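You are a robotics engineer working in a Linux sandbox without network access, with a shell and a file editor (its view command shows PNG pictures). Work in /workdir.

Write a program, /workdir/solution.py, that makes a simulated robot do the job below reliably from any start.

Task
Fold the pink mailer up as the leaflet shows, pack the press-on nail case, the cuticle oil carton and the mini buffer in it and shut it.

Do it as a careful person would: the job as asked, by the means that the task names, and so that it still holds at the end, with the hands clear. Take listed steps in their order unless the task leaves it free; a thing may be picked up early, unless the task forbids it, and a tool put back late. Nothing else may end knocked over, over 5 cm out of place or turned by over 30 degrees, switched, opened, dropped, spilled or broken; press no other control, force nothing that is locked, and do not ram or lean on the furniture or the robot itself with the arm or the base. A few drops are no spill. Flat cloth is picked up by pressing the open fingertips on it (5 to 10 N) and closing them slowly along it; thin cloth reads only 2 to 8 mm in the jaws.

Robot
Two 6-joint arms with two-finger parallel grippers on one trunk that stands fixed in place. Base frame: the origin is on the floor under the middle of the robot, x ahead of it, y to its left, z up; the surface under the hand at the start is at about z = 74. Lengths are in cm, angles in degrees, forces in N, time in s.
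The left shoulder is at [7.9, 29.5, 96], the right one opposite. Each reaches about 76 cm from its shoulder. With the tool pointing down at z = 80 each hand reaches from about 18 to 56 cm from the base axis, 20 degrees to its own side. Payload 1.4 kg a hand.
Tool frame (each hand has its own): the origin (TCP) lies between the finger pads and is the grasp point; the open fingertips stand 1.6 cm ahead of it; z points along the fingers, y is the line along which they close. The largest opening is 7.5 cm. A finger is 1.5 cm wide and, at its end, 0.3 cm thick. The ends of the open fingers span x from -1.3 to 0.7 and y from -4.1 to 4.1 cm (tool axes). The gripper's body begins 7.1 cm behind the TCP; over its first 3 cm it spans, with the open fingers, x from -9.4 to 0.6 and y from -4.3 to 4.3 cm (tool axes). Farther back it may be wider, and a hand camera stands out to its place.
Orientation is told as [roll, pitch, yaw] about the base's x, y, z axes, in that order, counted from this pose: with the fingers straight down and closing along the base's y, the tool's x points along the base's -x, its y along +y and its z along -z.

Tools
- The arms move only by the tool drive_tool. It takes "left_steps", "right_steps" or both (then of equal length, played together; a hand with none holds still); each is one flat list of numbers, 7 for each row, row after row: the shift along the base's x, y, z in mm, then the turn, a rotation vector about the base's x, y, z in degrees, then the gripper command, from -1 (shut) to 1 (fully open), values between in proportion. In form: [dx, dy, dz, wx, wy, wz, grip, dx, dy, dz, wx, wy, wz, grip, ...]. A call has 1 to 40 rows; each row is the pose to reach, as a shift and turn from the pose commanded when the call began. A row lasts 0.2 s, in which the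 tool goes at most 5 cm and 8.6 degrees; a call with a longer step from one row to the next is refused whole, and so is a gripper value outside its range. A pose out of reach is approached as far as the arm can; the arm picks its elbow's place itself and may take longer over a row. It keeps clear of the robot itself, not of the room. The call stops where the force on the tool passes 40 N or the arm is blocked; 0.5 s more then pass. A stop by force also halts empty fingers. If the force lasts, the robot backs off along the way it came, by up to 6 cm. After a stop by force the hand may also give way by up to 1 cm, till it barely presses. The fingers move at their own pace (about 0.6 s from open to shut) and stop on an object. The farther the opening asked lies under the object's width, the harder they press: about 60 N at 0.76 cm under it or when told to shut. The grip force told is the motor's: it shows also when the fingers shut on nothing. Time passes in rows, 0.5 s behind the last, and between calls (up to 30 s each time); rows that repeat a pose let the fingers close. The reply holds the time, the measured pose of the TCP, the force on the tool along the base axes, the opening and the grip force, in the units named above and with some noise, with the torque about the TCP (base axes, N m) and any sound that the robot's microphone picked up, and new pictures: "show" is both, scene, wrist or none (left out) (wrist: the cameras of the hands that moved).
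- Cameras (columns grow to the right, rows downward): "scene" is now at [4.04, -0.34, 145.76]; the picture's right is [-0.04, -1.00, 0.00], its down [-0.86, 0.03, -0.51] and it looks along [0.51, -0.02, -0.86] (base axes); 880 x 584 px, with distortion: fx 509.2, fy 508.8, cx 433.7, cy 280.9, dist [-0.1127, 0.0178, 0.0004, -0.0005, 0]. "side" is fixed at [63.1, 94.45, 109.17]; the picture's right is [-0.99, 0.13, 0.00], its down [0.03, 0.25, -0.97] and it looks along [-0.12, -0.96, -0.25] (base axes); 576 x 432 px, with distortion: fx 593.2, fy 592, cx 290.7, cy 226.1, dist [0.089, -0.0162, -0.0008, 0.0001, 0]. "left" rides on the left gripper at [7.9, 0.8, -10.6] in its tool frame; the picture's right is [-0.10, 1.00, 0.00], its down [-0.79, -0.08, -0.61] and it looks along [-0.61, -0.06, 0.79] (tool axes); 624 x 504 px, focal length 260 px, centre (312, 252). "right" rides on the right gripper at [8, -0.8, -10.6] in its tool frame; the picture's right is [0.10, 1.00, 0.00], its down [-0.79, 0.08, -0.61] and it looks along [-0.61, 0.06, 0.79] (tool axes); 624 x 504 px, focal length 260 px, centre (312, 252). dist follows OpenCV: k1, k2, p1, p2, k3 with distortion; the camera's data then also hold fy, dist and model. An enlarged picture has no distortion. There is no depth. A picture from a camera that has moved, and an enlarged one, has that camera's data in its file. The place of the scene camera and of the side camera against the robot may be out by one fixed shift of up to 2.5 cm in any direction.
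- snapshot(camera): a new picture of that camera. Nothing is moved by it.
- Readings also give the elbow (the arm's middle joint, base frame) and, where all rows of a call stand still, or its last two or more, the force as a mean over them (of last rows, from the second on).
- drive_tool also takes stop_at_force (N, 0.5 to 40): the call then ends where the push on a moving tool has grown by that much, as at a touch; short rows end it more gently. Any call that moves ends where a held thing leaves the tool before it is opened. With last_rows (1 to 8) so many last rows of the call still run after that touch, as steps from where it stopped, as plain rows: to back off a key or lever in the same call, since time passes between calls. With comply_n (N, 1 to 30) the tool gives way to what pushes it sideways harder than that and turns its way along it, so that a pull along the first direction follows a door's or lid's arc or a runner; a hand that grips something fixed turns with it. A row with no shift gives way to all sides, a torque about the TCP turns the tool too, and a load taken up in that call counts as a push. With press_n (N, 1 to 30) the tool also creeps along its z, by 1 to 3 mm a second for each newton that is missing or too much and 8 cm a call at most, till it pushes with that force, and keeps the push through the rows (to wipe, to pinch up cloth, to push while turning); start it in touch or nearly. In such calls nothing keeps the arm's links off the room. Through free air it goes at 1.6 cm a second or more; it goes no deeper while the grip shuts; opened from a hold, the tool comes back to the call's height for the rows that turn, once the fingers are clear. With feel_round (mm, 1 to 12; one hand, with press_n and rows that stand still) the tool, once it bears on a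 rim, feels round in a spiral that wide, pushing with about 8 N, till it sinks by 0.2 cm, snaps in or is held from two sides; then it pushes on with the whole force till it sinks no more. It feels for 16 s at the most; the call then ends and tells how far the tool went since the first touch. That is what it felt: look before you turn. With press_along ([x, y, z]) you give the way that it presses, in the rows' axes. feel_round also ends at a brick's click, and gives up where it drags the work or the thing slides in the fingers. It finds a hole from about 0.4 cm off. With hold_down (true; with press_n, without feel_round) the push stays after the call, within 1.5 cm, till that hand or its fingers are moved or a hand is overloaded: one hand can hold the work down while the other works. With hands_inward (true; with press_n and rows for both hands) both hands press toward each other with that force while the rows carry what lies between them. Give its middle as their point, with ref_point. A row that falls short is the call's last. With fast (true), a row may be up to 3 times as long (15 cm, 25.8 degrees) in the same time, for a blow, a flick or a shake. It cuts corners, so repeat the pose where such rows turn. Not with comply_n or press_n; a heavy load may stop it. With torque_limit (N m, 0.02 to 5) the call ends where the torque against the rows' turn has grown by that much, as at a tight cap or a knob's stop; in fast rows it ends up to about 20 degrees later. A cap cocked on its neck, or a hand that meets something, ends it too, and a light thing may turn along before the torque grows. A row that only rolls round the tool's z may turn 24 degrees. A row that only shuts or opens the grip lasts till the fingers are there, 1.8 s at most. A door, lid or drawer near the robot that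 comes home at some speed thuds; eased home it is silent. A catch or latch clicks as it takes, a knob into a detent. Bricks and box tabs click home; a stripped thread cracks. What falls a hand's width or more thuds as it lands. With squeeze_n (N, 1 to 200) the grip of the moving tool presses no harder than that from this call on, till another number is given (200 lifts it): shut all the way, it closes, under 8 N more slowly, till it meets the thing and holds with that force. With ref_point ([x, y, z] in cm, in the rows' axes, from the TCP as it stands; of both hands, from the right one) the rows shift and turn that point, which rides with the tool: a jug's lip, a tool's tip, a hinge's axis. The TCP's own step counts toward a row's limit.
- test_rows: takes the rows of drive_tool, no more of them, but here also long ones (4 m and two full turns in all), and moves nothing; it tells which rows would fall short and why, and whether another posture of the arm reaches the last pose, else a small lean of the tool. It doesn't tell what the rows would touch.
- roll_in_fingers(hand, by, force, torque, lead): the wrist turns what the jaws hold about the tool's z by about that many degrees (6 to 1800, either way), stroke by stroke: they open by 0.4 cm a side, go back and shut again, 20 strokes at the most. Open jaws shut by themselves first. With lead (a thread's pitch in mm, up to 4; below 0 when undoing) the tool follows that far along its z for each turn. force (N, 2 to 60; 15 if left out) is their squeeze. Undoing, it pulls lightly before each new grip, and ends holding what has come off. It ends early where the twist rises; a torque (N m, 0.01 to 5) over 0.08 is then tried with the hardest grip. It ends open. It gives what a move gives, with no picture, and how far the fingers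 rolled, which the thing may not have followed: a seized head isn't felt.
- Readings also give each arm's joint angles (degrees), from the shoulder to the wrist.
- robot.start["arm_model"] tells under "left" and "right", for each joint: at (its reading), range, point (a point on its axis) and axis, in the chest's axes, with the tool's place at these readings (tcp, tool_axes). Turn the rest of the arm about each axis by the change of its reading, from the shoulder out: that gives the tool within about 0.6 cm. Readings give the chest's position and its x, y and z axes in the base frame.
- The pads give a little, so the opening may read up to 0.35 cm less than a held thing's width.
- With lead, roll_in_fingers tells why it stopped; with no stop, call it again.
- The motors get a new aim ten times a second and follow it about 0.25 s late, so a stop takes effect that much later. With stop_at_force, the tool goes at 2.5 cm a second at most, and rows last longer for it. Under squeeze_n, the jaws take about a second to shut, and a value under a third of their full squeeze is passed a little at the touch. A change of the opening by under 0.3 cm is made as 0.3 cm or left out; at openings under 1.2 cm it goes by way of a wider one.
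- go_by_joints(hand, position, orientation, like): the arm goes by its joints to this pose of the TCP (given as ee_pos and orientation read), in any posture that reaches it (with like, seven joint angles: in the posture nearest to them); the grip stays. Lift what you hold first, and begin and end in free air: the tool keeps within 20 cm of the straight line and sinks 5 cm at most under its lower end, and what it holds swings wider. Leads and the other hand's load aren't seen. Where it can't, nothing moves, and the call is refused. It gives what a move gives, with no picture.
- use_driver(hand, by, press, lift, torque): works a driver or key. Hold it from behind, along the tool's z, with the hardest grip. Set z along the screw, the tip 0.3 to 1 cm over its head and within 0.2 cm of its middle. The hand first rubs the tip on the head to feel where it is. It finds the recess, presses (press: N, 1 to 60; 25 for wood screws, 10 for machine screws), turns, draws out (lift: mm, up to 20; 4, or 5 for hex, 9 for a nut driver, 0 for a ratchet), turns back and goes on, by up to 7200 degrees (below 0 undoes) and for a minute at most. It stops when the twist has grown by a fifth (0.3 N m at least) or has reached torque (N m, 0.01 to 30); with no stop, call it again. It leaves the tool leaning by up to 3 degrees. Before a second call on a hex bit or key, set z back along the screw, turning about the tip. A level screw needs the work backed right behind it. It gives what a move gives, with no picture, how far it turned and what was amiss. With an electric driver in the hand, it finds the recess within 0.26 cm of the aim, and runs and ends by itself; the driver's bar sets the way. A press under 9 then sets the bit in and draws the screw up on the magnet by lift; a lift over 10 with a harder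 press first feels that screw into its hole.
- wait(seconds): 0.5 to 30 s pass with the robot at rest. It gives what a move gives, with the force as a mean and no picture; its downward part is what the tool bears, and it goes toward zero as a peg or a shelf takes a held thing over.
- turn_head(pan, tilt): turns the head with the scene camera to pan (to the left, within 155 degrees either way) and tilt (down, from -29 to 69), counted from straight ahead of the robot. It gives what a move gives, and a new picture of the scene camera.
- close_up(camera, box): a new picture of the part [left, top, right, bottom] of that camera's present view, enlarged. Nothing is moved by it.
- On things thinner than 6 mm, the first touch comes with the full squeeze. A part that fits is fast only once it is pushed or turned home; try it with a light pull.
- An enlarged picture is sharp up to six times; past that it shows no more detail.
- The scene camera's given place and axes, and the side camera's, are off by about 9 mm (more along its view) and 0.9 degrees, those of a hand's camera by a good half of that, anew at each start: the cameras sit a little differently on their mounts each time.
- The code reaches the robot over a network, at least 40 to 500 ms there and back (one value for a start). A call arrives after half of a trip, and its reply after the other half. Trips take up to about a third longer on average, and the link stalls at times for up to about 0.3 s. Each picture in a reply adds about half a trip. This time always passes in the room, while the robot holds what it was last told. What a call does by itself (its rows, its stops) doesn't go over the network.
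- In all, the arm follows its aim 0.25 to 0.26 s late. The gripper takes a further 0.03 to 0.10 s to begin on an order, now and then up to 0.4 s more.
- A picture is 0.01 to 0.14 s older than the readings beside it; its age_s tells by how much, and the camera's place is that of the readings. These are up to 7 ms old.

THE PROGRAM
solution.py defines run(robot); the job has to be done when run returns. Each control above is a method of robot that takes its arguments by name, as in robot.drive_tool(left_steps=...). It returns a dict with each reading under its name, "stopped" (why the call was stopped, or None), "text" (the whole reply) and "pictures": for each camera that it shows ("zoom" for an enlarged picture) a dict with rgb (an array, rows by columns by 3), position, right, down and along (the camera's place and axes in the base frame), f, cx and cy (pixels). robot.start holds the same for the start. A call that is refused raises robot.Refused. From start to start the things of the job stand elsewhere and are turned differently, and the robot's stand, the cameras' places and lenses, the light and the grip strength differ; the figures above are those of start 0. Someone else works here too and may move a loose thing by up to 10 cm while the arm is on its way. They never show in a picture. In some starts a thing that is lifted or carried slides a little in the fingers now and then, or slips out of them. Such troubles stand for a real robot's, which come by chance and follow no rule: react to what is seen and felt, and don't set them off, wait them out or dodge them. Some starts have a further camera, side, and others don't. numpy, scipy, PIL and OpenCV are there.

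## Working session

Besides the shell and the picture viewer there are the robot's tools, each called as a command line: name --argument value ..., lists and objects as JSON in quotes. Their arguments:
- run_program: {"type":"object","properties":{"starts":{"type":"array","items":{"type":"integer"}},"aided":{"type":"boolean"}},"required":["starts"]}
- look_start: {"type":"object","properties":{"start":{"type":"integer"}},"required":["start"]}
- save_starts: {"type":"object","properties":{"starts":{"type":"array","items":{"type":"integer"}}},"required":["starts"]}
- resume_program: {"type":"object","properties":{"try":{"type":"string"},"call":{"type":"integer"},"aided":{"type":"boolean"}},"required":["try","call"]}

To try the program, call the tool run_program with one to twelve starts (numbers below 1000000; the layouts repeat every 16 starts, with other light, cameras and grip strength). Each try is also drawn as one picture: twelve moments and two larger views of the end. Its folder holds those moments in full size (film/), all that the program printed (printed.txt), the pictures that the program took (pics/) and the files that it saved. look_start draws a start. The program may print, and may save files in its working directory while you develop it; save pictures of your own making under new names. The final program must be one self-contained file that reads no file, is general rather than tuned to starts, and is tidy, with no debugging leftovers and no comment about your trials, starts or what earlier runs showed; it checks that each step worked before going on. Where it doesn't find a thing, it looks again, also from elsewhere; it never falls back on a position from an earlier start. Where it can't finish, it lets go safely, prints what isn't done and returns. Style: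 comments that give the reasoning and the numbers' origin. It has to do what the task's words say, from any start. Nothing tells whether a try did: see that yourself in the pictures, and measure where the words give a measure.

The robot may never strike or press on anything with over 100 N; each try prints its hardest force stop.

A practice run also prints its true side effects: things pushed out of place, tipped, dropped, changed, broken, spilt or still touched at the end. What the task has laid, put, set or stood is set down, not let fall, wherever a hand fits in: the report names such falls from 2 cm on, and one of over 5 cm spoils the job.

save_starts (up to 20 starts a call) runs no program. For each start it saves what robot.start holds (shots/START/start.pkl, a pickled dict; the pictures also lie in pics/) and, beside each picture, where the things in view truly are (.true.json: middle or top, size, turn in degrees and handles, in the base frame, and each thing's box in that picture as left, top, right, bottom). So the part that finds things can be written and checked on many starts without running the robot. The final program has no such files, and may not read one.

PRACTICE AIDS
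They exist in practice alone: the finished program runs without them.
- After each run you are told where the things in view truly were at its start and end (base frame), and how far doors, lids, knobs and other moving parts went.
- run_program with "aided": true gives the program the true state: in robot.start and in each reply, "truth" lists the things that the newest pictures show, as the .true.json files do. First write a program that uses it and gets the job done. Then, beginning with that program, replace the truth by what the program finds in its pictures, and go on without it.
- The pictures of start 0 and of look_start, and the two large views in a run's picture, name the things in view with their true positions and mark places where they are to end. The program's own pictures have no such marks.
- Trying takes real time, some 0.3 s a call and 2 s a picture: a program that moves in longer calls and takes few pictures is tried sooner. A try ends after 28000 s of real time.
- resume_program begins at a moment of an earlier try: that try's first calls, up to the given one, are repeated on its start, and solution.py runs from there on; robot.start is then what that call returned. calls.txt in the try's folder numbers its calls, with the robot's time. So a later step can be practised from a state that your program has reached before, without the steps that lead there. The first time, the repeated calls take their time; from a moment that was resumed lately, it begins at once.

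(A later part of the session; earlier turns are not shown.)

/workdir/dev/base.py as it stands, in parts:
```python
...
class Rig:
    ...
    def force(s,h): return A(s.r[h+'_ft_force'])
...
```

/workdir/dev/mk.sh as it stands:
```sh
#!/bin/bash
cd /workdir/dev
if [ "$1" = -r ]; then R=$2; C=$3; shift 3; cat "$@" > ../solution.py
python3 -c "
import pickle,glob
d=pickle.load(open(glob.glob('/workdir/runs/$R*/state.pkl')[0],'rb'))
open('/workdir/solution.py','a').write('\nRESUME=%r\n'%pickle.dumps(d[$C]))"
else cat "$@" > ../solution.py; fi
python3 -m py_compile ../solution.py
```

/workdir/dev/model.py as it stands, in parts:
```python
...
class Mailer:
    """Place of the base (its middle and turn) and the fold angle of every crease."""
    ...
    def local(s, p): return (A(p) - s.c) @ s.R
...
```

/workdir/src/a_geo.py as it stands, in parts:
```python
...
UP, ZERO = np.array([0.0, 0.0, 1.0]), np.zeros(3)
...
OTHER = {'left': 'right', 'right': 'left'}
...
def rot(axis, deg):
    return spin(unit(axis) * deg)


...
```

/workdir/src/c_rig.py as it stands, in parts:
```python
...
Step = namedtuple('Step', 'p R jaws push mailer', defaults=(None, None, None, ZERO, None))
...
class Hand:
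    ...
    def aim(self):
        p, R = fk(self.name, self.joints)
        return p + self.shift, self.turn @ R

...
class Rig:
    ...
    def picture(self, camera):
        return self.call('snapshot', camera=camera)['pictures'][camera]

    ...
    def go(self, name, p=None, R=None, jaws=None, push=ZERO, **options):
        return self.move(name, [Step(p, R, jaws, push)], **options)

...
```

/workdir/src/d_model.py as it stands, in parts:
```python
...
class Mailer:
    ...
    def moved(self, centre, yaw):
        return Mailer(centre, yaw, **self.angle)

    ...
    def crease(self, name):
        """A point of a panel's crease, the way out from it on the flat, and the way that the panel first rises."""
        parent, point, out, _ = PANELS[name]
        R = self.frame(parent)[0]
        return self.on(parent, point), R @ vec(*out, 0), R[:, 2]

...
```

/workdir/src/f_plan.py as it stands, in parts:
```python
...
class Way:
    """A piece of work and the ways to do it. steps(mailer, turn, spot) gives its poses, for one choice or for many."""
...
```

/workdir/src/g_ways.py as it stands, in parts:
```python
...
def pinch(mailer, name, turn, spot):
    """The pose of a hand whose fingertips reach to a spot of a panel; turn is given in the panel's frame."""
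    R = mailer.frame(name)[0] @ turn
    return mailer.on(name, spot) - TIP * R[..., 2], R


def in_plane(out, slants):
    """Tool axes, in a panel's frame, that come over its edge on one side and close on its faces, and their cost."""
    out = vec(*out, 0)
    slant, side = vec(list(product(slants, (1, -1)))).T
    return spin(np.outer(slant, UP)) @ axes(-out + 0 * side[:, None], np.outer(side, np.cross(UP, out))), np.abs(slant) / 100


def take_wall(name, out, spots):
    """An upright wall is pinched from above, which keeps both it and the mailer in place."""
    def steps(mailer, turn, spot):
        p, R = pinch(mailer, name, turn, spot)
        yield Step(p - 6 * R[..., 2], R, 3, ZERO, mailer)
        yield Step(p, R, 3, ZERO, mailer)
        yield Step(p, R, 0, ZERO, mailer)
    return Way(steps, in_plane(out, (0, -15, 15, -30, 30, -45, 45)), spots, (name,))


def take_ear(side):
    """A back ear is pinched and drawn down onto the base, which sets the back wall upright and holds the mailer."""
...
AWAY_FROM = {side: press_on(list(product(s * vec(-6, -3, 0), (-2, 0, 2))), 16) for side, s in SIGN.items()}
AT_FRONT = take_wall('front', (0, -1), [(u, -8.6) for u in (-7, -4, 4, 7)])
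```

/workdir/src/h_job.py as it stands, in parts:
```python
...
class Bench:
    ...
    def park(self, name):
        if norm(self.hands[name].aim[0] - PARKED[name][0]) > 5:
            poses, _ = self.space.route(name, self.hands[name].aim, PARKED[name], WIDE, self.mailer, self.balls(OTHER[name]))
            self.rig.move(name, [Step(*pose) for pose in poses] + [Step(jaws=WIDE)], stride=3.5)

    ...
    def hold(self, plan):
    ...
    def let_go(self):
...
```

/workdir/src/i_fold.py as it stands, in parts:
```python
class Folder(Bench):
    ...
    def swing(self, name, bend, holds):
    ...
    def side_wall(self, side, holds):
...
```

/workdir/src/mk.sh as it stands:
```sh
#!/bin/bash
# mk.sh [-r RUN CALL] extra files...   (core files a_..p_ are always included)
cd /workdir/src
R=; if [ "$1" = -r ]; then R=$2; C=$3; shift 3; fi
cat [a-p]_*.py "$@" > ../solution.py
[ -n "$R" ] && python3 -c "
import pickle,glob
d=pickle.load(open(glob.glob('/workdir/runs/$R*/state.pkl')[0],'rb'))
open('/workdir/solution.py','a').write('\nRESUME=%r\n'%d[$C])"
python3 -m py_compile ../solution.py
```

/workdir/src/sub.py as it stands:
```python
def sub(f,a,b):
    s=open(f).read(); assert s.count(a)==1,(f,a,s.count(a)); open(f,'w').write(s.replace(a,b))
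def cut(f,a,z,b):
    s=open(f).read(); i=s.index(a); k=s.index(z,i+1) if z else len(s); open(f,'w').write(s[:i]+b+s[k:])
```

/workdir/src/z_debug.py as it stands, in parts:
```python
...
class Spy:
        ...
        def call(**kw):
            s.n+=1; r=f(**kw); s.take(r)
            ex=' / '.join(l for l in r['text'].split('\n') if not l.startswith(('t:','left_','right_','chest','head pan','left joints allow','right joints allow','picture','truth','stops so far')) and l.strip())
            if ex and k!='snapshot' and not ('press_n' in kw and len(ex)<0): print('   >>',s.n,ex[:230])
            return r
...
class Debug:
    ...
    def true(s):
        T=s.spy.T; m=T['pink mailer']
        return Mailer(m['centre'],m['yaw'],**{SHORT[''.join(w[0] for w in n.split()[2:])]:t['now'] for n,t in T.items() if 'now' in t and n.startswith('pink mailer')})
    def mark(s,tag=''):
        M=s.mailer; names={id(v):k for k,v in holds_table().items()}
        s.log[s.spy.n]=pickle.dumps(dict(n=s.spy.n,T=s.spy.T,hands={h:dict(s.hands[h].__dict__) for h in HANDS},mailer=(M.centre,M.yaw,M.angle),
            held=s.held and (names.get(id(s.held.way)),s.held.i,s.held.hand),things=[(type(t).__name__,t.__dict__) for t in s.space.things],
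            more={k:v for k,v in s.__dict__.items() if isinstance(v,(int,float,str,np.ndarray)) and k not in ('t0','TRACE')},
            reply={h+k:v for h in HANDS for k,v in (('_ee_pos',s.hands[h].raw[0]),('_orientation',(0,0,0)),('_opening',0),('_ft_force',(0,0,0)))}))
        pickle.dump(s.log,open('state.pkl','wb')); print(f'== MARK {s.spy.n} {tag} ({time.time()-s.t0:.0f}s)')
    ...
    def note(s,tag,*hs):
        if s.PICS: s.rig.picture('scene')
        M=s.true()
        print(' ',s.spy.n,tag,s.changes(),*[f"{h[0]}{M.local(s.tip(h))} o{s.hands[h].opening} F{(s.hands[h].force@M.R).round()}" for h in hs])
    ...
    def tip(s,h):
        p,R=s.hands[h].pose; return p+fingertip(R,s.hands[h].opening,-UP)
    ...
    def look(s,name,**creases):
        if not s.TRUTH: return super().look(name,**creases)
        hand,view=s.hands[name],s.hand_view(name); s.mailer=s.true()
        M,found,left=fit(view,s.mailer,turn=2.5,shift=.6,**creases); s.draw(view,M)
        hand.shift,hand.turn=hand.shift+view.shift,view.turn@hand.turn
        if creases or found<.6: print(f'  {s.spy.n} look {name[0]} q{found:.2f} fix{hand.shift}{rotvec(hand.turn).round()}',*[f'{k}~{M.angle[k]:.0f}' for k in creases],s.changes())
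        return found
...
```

```bash
cd /workdir/src; python3 - <<'E'
from sub import *
sub('g_ways.py','def take_wall(name, out, spots):\n    """An upright wall is pinched from above, which keeps both it and the mailer in place."""','def take_wall(name, out, spots, goal=None):\n    """An upright wall is pinched from above, to keep it and the mailer in place or to slide them to a goal."""')
sub('g_ways.py','''        yield Step(p, R, 0, ZERO, mailer)
    return Way(steps, in_plane(out,''','''        yield Step(p, R, 0, ZERO, mailer)
        for k in () if goal is None else np.linspace(0, 1, 7):
            state = mailer.moved(mailer.centre + k * (goal.centre - mailer.centre), mailer.yaw + k * (goal.yaw - mailer.yaw))
            yield Step(*pinch(state, name, turn, spot), 0, -2 * UP, state)
    return Way(steps, in_plane(out,''')
sub('g_ways.py',"for u in (-7, -4, 4, 7)])","for u in (-6.5, -4, 4, 6.5)])")
open('i_fold.py','a').write('''    def place(self, goal):
        plan = self.plan([take_wall('front', (0, -1), AT_FRONT.spot[:4], goal)], [])
        self.let_go()
        self.park(OTHER[plan.hand])
        self.hold(plan)
        self.let_go()
        self.look(plan.hand)


''')
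E
cat > x1.py <<'E'
class Job(Debug,Folder): pass
def run(robot):
    j=Job(robot); j.TRACE=False
    j.place(Mailer((38,-14),-90)); j.mark('placed')
    j.swing('bearL',150,[AT_FRONT]); j.mark('bearL')
    j.TRACE=True; j.side_wall('L',[take_ear('R')]); j.mark('sideL')
E
./mk.sh -r 075 285 z_debug.py x1.py
```

```text
(no output)
```

resume_program --try "075_start3" --call 285 --aided true

```text
start 3: the program ran to its end; ended at 641 s after 93 calls; force stops 0; side effects: nail mailer right back ear is still touched; picture: runs/077_start3/film.png
truly, at the start (base frame, cm): pink mailer middle [39.0, -27.4, 74.1], turned -127.0 degrees; press-on nail case middle [49.9, 13.0, 75.2], turned -179.0 degrees; pink mailer inside top [39.3, -27.7, 74.3], turned -127.0 degrees; cuticle oil carton middle [49.8, 20.2, 75.2], turned -179.0 degrees; mini buffer middle [49.7, 25.8, 75.2], turned -179.0 degrees; pink mailer left front ear middle [39.2, -12.4, 74.1], turned to -0.0 degrees (shut 90.0, open 0.0); pink mailer front wall middle [31.8, -21.9, 74.1], turned to 0.0 degrees (shut 90.0, open 0.0); pink mailer left outer wall middle [46.8, -17.1, 74.1], turned to -0.0 degrees (shut 90.0, open 0.0); pink mailer left wall top middle [49.0, -14.3, 74.1], turned to 0.0 degrees (shut 90.0, open 0.0); pink mailer right front ear middle [24.5, -31.6, 74.1], turned to -0.0 degrees (shut 90.0, open 0.0); pink mailer left inner wall middle [51.0, -11.6, 74.1], turned to 0.0 degrees (shut 90.0, open 0.0); pink mailer right outer wall middle [31.1, -37.8, 74.1], turned to -0.0 degrees (shut 90.0, open 0.0); pink mailer left back ear middle [53.4, -23.2, 74.1], turned to 0.0 degrees (shut 90.0, open 0.0); pink mailer back wall middle [46.2, -32.9, 74.1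], turned to -0.0 degrees (shut 90.0, open 0.0); pink mailer right wall top middle [29.0, -40.5, 74.1], turned to 0.0 degrees (shut 90.0, open 0.0); pink mailer right inner wall middle [26.9, -43.3, 74.1], turned to 0.0 degrees (shut 90.0, open 0.0)
truly, at the end (base frame, cm): pink mailer middle [37.8, -14.1, 74.1], turned -93.0 degrees; press-on nail case middle [49.6, 13.7, 75.2], turned 178.0 degrees; pink mailer inside top [38.2, -14.1, 74.3], turned -93.0 degrees; cuticle oil carton middle [49.8, 20.9, 75.2], turned 178.0 degrees; mini buffer middle [49.9, 26.5, 75.2], turned 178.0 degrees; pink mailer right back ear middle [40.9, -23.8, 77.3], turned to 88.4 degrees (shut 90.0, open 0.0); pink mailer left inner wall middle [38.4, -3.2, 81.2], turned to 43.8 degrees (shut 90.0, open 0.0); pink mailer right front ear middle [33.9, -23.8, 77.3], turned to 81.7 degrees (shut 90.0, open 0.0); pink mailer right outer wall middle [37.2, -27.1, 74.2], turned to 0.7 degrees (shut 90.0, open 0.0); pink mailer left front ear middle [34.8, -4.4, 77.3], turned to 88.9 degrees (shut 90.0, open 0.0); pink mailer left wall top middle [38.5, -0.4, 79.4], turned to 56.6 degrees (shut 90.0, open 0.0); pink mailer right wall top middle [37.0, -30.6, 74.2], turned to 0.9 degrees (shut 90.0, open 0.0); pink mailer left outer wall middle [38.4, -2.3, 76.6], turned to 50.9 degrees (shut 90.0, open 0.0); pink mailer left back ear middle [41.8, -4.5, 77.3], turned to 83.5 degrees (shut 90.0, open 0.0); pink mailer back wall middle [43.9, -14.4, 77.3], turned to 85.9 degrees (shut 90.0, open 0.0); pink mailer right lid wing middle [47.9, -24.3, 85.0], turned to 65.0 degrees (shut 90.0, open 0.0)
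truly, parts that move: pink mailer left front ear turns from 90 (shut) to 0 (open) degrees: -0 at the start, -0 to 90.9 on the way, 88.9 at the end; pink mailer front wall turns from 90 (shut) to 0 (open) degrees: 0 at the start, 0 to 91 on the way, 86.6 at the end; pink mailer left outer wall turns from 90 (shut) to 0 (open) degrees: -0 at the start, -0.1 to 90.4 on the way, 50.9 at the end; pink mailer left wall top turns from 90 (shut) to 0 (open) degrees: 0 at the start, 0 to 98.7 on the way, 56.6 at the end; pink mailer right front ear turns from 90 (shut) to 0 (open) degrees: -0 at the start, -0 to 81.9 on the way, 81.7 at the end; pink mailer left inner wall turns from 90 (shut) to 0 (open) degrees: 0 at the start, 0 to 84.3 on the way, 43.8 at the end; pink mailer right outer wall turns from 90 (shut) to 0 (open) degrees: -0 at the start, -0 to 6 on the way, 0.7 at the end; pink mailer left back ear turns from 90 (shut) to 0 (open) degrees: 0 at the start, -1 to 146.4 on the way, 83.5 at the end
  297 pinched [ 37.6 -14.1]-125  l[-6.4 -6.   2.8] o0.19 F[ 1. -3.  3.]
  299 held [ 38.6 -13.8]-91 front=88 back=59 l[-6.1 -6.   2.8] o0.19 F[5. 6. 1.]
== MARK 302 placed (46s)
  302 PLAN room 2.5 left spot[-14.    9.4] z[ 0.4 -0.  -0.9] x[ 0.8 -0.5  0.4] | hold right spot[ 6.5 -8.6] z[-0.3  0.  -1. ] x[ 1.   0.  -0.3]
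  311 pinched [ 38.7 -13.8]-90 lid=-59 r[ 6.1 -6.1  2.9] o0.23 F[-3.  5.  1.]
  312 held [ 38.7 -13.8]-90  r[ 6.1 -6.1  2.9] o0.23 F[-3.  5.  1.]
  314 look l q0.92 fix[-0.4 -0.2  0.2][-0. -4. -2.] bearL~-3 back~60 [ 38.8 -13.8]-90 
  324 swung [ 38.8 -14. ]-91 back=54 bearL=146 l[-6.4  6.   4.8] o0.0 F[-6. -8.  2.]
  326 look l q0.87 fix[-0.5 -0.3  0.1][-0. -4. -3.] bearL~78 back~56 [ 38.8 -13.9]-91 bearL=78
== MARK 326 bearL (141s)
  326 PLAN room 1.5 left spot[-22.9   0. ] z[ 0.   0.3 -1. ] x[ 0.  -1.  -0.3] | hold right spot[13.   8.3] z[-0.   0.6 -0.8] x[ 0.  -0.8 -0.6]
  336 pinched [ 38.9 -14.2]-90  r[10.   4.7  4.2] o0.23 F[-1.  7. -1.]
  338 held [ 37.9 -13.6]-93 back=86 bearR=86 r[9.9 2.7 1.9] o0.19 F[1. 4. 3.]
  343 lifted [ 38.2 -13.9]-96 TILT 6 outerR=6 l[-24.8  -1.3   0.7] o0.0 F[1. 0. 3.] r[10.1  2.9  1.7] o0.19 F[-2.  6.  0.]
  346 under [ 38.1 -13.8]-95 outerR=1 outerL=6 topL=3 innerL=2 l[-22.4  -0.3   0.8] o0.0 F[-2. -5.  3.] r[10.   2.7  1.9] o0.23 F[ 5. -4.  7.]
    ba90/86 ou25/8 to12/6 in12/5  l1.1 F-4,-1,-4
    ba90/86 ou25/8 to12/11 in12/10  l1.6 F-6,-1,-3
    ba90/86 ou25/7 to12/32 in12/15  l1.1 F-3,-1,-4
    ba90/86 ou45/15 to21/44 in21/13  l0.6 F-3,-0,-5
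    ba90/86 ou45/26 to21/45 in21/12  l0.5 F-3,0,-2
    ba90/86 ou68/42 to29/40 in29/10  l-0.0 F-6,-6,0
    ba90/86 ou68/55 to29/39 in29/9  l-0.3 F-7,-6,1
    ba90/86 be78/87 ou68/70 to29/36 in29/8  l-0.2 F-7,-5,1
    ba90/86 be78/90 ou84/90 to38/48 in38/11  l0.2 F-8,-5,2
    ba90/86 be78/90 ou88/90 to50/76 in50/12  l0.6 F-6,-3,3
    ba90/86 be78/90 ou90/90 to62/98 in62/14  l0.6 F-8,-4,4
    ba90/86 be78/90 ou90/90 to75/99 in75/33  l1.3 F-0,0,7
    ba90/86 be78/90 ou90/90 to75/99 in75/51  l1.6 F1,-0,6
  373 over [ 37.8 -14.1]-93 bearR=88 bearL=90 outerL=90 topL=99 innerL=51 l[-10.5  -1.6   3. ] o3.19 F[ 1. -0.  6.] r[9.5 2.8 1.9] o0.23 F[ 3. -3.  6.]
== MARK 373 over (298s)
  375 squeezed [ 37.8 -14.1]-93 topL=83 innerL=84 l[-10.5  -1.7   2.9] o1.79 F[-4. -6. -0.] r[9.5 2.8 1.9] o0.23 F[ 4. -2.  7.]
  378 look l q0.79 fix[-0.4 -0.7 -0.1][ 0. -3. -2.] outerL~53 topL~59 innerL~46 [ 37.8 -14.1]-93 fearL=89 bearL=84 outerL=51 topL=57 innerL=44
== MARK 378 sideL (319s)
```

```bash
cd /workdir/src
cat > x1.py <<'E'
class Job(Debug,Folder): pass
def run(robot):
    j=Job(robot); j.TRACE=False; rig=j.rig; H=j.hands['left']
    rig.go('left',H.aim[0]-0.6*UP,jaws=0,squeeze_n=30,rest=5); j.note('30','left')
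    rig.go('left',jaws=0,squeeze_n=45,rest=5); j.note('45','left')
    rig.go('left',jaws=0,squeeze_n=200,rest=5); j.note('full','left')
    j.mark('squeezed')
    rig.go('left',jaws=6.5,rest=3); j.note('open','left')
    rig.go('left',H.aim[0]-7*H.aim[1][:,2]); j.look('left',outerL=8,topL=8,innerL=8); j.mark('sideL')
E
./mk.sh -r 077 373 z_debug.py x1.py
```

```text
(no output)
```

resume_program --try "077_start3" --call 373 --aided true

```text
start 3: the program ran to its end; ended at 646 s after 10 calls; force stops 0; side effects: nail mailer right back ear is still touched; picture: runs/078_start3/film.png
truly, at the start (base frame, cm): pink mailer middle [39.0, -27.4, 74.1], turned -127.0 degrees; press-on nail case middle [49.9, 13.0, 75.2], turned -179.0 degrees; pink mailer inside top [39.3, -27.7, 74.3], turned -127.0 degrees; cuticle oil carton middle [49.8, 20.2, 75.2], turned -179.0 degrees; mini buffer middle [49.7, 25.8, 75.2], turned -179.0 degrees; pink mailer left front ear middle [39.2, -12.4, 74.1], turned to -0.0 degrees (shut 90.0, open 0.0); pink mailer front wall middle [31.8, -21.9, 74.1], turned to 0.0 degrees (shut 90.0, open 0.0); pink mailer left outer wall middle [46.8, -17.1, 74.1], turned to -0.0 degrees (shut 90.0, open 0.0); pink mailer left wall top middle [49.0, -14.3, 74.1], turned to 0.0 degrees (shut 90.0, open 0.0); pink mailer right front ear middle [24.5, -31.6, 74.1], turned to -0.0 degrees (shut 90.0, open 0.0); pink mailer left inner wall middle [51.0, -11.6, 74.1], turned to 0.0 degrees (shut 90.0, open 0.0); pink mailer right outer wall middle [31.1, -37.8, 74.1], turned to -0.0 degrees (shut 90.0, open 0.0); pink mailer left back ear middle [53.4, -23.2, 74.1], turned to 0.0 degrees (shut 90.0, open 0.0);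 pink mailer back wall middle [46.2, -32.9, 74.1], turned to -0.0 degrees (shut 90.0, open 0.0); pink mailer right wall top middle [29.0, -40.5, 74.1], turned to 0.0 degrees (shut 90.0, open 0.0); pink mailer right inner wall middle [26.9, -43.3, 74.1], turned to 0.0 degrees (shut 90.0, open 0.0)
truly, at the end (base frame, cm): pink mailer middle [37.8, -14.1, 74.2], turned -93.0 degrees; press-on nail case middle [49.6, 13.7, 75.2], turned 178.0 degrees; pink mailer inside top [38.2, -14.1, 74.3], turned -93.0 degrees; cuticle oil carton middle [49.8, 20.9, 75.2], turned 178.0 degrees; mini buffer middle [49.9, 26.5, 75.2], turned 178.0 degrees; pink mailer right back ear middle [40.9, -23.8, 77.3], turned to 88.6 degrees (shut 90.0, open 0.0); pink mailer left inner wall middle [38.3, -3.3, 81.1], turned to 44.4 degrees (shut 90.0, open 0.0); pink mailer right front ear middle [33.9, -23.8, 77.3], turned to 81.7 degrees (shut 90.0, open 0.0); pink mailer left front ear middle [34.8, -4.4, 77.3], turned to 88.9 degrees (shut 90.0, open 0.0); pink mailer right outer wall middle [37.2, -27.1, 74.2], turned to 0.7 degrees (shut 90.0, open 0.0); pink mailer left wall top middle [38.4, -0.4, 79.4], turned to 56.7 degrees (shut 90.0, open 0.0); pink mailer left outer wall middle [38.3, -2.3, 76.6], turned to 50.9 degrees (shut 90.0, open 0.0); pink mailer right wall top middle [37.1, -30.6, 74.2], turned to 0.9 degrees (shut 90.0, open 0.0); pink mailer left back ear middle [41.7, -4.5, 77.3], turned to 83.5 degrees (shut 90.0, open 0.0); pink mailer back wall middle [43.9, -14.4, 77.3], turned to 85.9 degrees (shut 90.0, open 0.0); pink mailer right lid wing middle [47.9, -24.2, 85.0], turned to 65.0 degrees (shut 90.0, open 0.0)
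truly, parts that move: pink mailer left front ear turns from 90 (shut) to 0 (open) degrees: -0 at the start, -0 to 90.9 on the way, 88.9 at the end; pink mailer front wall turns from 90 (shut) to 0 (open) degrees: 0 at the start, 0 to 91 on the way, 86.6 at the end; pink mailer left outer wall turns from 90 (shut) to 0 (open) degrees: -0 at the start, -0.1 to 90.4 on the way, 50.9 at the end; pink mailer left wall top turns from 90 (shut) to 0 (open) degrees: 0 at the start, 0 to 98.7 on the way, 56.7 at the end; pink mailer right front ear turns from 90 (shut) to 0 (open) degrees: -0 at the start, -0 to 81.9 on the way, 81.7 at the end; pink mailer left inner wall turns from 90 (shut) to 0 (open) degrees: 0 at the start, 0 to 84.2 on the way, 44.4 at the end; pink mailer right outer wall turns from 90 (shut) to 0 (open) degrees: -0 at the start, -0 to 6 on the way, 0.7 at the end; pink mailer left back ear turns from 90 (shut) to 0 (open) degrees: 0 at the start, -1 to 146.4 on the way, 83.5 at the end
  375 30 [ 37.8 -14.1]-93 bearR=88 bearL=89 outerL=89 topL=96 innerL=65 l[-10.4  -1.7   2.7] o2.24 F[-0.  0. 11.]
  377 45 [ 37.8 -14.1]-93 topL=89 innerL=75 l[-10.3  -1.8   2.7] o2.01 F[-0.  0. 10.]
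  379 full [ 37.8 -14.1]-93 topL=83 innerL=84 l[-10.3  -1.9   2.7] o1.82 F[-0.  2. 11.]
== MARK 379 squeezed (20s)
  381 open [ 37.8 -14.1]-93 innerL=69 l[-12.9  -2.2   1.3] o6.46 F[-1.  0.  2.]
  383 look l q0.80 fix[-0.3 -0.6 -0. ][ 0. -3. -3.] outerL~53 topL~59 innerL~45 [ 37.8 -14.1]-93 fearL=89 bearL=84 outerL=51 topL=57 innerL=44
== MARK 383 sideL (31s)
```

```bash
cd /workdir/src; cat > x1.py <<'E'
class Job(Debug,Folder): pass
def run(robot):
    j=Job(robot); j.TRACE=False; rig=j.rig; H=j.hands['left']; M=j.true()
    def n(t):
        rig.picture('left'); T=j.true(); print(t,[round(T.angle[k+'L'],1) for k in ('outer','top','inner')],T.local(j.tip('left')),H.opening,rig.reply.get('left_grasp_force'),(H.force@T.R).round())
    rig.call('close_up',camera='left',box=[200,150,420,330])
    p,R=H.pose
    rig.go('left',p,jaws=3,rest=3); n('open')
    rig.go('left',p-1.3*UP,jaws=3,rest=3,stride=.5); n('deep')
    rig.go('left',jaws=0,rest=5); n('shut')
    rig.call('close_up',camera='left',box=[200,150,420,330])
    p,R=H.aim; c=M.crease('outerL')[0]
    for a in (8,16,8,0):
        Q=rot(M.v,-a); rig.go('left',c+Q@(p-c),Q@R,rest=2); n(a)
    rig.go('left',jaws=6.5,rest=3); n('open')
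    rig.go('left',H.aim[0]-7*H.aim[1][:,2]); j.look('left',outerL=8,topL=8,innerL=8); j.mark('sideL')
E
./mk.sh -r 078 379 z_debug.py x1.py
```

```text
(no output)
```

resume_program --try "078_start3" --call 379 --aided true

```text
start 3: the program ran to its end; ended at 661 s after 20 calls; force stops 0; side effects: nail mailer right back ear is still touched; picture: runs/079_start3/film.png
truly, at the start (base frame, cm): pink mailer middle [39.0, -27.4, 74.1], turned -127.0 degrees; press-on nail case middle [49.9, 13.0, 75.2], turned -179.0 degrees; pink mailer inside top [39.3, -27.7, 74.3], turned -127.0 degrees; cuticle oil carton middle [49.8, 20.2, 75.2], turned -179.0 degrees; mini buffer middle [49.7, 25.8, 75.2], turned -179.0 degrees; pink mailer left front ear middle [39.2, -12.4, 74.1], turned to -0.0 degrees (shut 90.0, open 0.0); pink mailer front wall middle [31.8, -21.9, 74.1], turned to 0.0 degrees (shut 90.0, open 0.0); pink mailer left outer wall middle [46.8, -17.1, 74.1], turned to -0.0 degrees (shut 90.0, open 0.0); pink mailer left wall top middle [49.0, -14.3, 74.1], turned to 0.0 degrees (shut 90.0, open 0.0); pink mailer right front ear middle [24.5, -31.6, 74.1], turned to -0.0 degrees (shut 90.0, open 0.0); pink mailer left inner wall middle [51.0, -11.6, 74.1], turned to 0.0 degrees (shut 90.0, open 0.0); pink mailer right outer wall middle [31.1, -37.8, 74.1], turned to -0.0 degrees (shut 90.0, open 0.0); pink mailer left back ear middle [53.4, -23.2, 74.1], turned to 0.0 degrees (shut 90.0, open 0.0); pink mailer back wall middle [46.2, -32.9, 74.1], turned to -0.0 degrees (shut 90.0, open 0.0); pink mailer right wall top middle [29.0, -40.5, 74.1], turned to 0.0 degrees (shut 90.0, open 0.0); pink mailer right inner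 wall middle [26.9, -43.3, 74.1], turned to 0.0 degrees (shut 90.0, open 0.0)
truly, at the end (base frame, cm): pink mailer middle [37.9, -13.2, 74.1], turned -92.0 degrees; press-on nail case middle [49.6, 13.7, 75.2], turned 178.0 degrees; pink mailer inside top [38.3, -13.2, 74.3], turned -92.0 degrees; cuticle oil carton middle [49.8, 20.9, 75.2], turned 178.0 degrees; mini buffer middle [49.9, 26.5, 75.2], turned 178.0 degrees; pink mailer right back ear middle [41.0, -22.9, 77.4], turned to 87.3 degrees (shut 90.0, open 0.0); pink mailer left wall top middle [38.2, -3.7, 80.5], turned to 76.0 degrees (shut 90.0, open 0.0); pink mailer right front ear middle [34.0, -23.0, 77.3], turned to 81.6 degrees (shut 90.0, open 0.0); pink mailer right outer wall middle [37.4, -26.2, 74.2], turned to 0.6 degrees (shut 90.0, open 0.0); pink mailer left front ear middle [34.7, -3.6, 77.3], turned to 89.5 degrees (shut 90.0, open 0.0); pink mailer left inner wall middle [38.2, -4.1, 77.5], turned to 103.1 degrees (shut 90.0, open 0.0); pink mailer left outer wall middle [38.2, -3.4, 77.3], turned to 89.7 degrees (shut 90.0, open 0.0); pink mailer right wall top middle [37.3, -29.7, 74.2], turned to 0.9 degrees (shut 90.0, open 0.0); pink mailer left back ear middle [41.7, -3.8, 77.4], turned to 89.5 degrees (shut 90.0, open 0.0); pink mailer front wall middle [31.8, -13.0, 77.3], turned to 86.4 degrees (shut 90.0, open 0.0); pink mailer back wall middle [44.0, -13.4, 77.3], turned to 85.8 degrees (shut 90.0, open 0.0)
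truly, parts that move: pink mailer left front ear turns from 90 (shut) to 0 (open) degrees: -0 at the start, -0 to 90.1 on the way, 89.5 at the end; pink mailer front wall turns from 90 (shut) to 0 (open) degrees: 0 at the start, 0 to 86.6 on the way, 86.4 at the end; pink mailer left outer wall turns from 90 (shut) to 0 (open) degrees: -0 at the start, -0 to 90.3 on the way, 89.7 at the end; pink mailer left wall top turns from 90 (shut) to 0 (open) degrees: 0 at the start, 0 to 98.7 on the way, 76 at the end; pink mailer right front ear turns from 90 (shut) to 0 (open) degrees: -0 at the start, -0 to 81.7 on the way, 81.6 at the end; pink mailer left inner wall turns from 90 (shut) to 0 (open) degrees: 0 at the start, 0 to 112.7 on the way, 103.1 at the end; pink mailer right outer wall turns from 90 (shut) to 0 (open) degrees: -0 at the start, -0 to 0.7 on the way, 0.6 at the end; pink mailer left back ear turns from 90 (shut) to 0 (open) degrees: 0 at the start, 0 to 89.5 on the way, 89.5 at the end
   >> 380 2.80 times; it has an f, cx and cy of its own
open [88.5, 85.0, 71.5] [-10.7  -1.5   2.8] 3.0 None [-5. -5.  0.]
deep [88.8, 88.4, 71.6] [-10.5  -1.5   1.8] 3.0 None [1. 1. 4.]
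shut [89.9, 69.5, 110.6] [-10.2  -1.6   1.8] 0.87 None [-3. -2.  5.]
   >> 387 2.80 times; it has an f, cx and cy of its own
8 [89.9, 68.2, 111.8] [-10.2  -1.4   1.9] 0.95 None [13.  9.  4.]
16 [89.7, 61.0, 112.7] [-10.3  -1.2   1.8] 1.52 None [13.  7.  5.]
8 [89.8, 69.7, 108.8] [-10.2  -1.5   1.8] 1.06 None [-5. -5.  5.]
0 [90.3, 74.1, 106.1] [-9.3 -1.5  2. ] 0.84 None [-10.  -6.   4.]
open [89.7, 75.7, 103.4] [-6.2 -1.8  1.4] 6.46 None [-5. -3.  3.]
  399 look l q0.84 fix[-0.6 -0.6  0.2][ 1. -3. -1.] outerL~90 topL~76 innerL~104 [ 37.9 -13.2]-92 bearL=89 outerL=90 topL=76 innerL=103
== MARK 399 sideL (58s)
```

```bash
cd /workdir; ls; wc -l src/*
```

```text
__pycache__
dev
pics
runs
shots
solution.py
src
start0
v
   84 src/a_geo.py
  105 src/b_arm.py
  141 src/c_rig.py
  119 src/d_model.py
  173 src/e_see.py
  165 src/f_plan.py
  206 src/g_ways.py
  109 src/h_job.py
  172 src/i_fold.py
   29 src/lib.py
   10 src/mk.sh
    4 src/sub.py
    9 src/t.py
   16 src/x1.py
   25 src/x2.py
   78 src/z_debug.py
 1445 total
```

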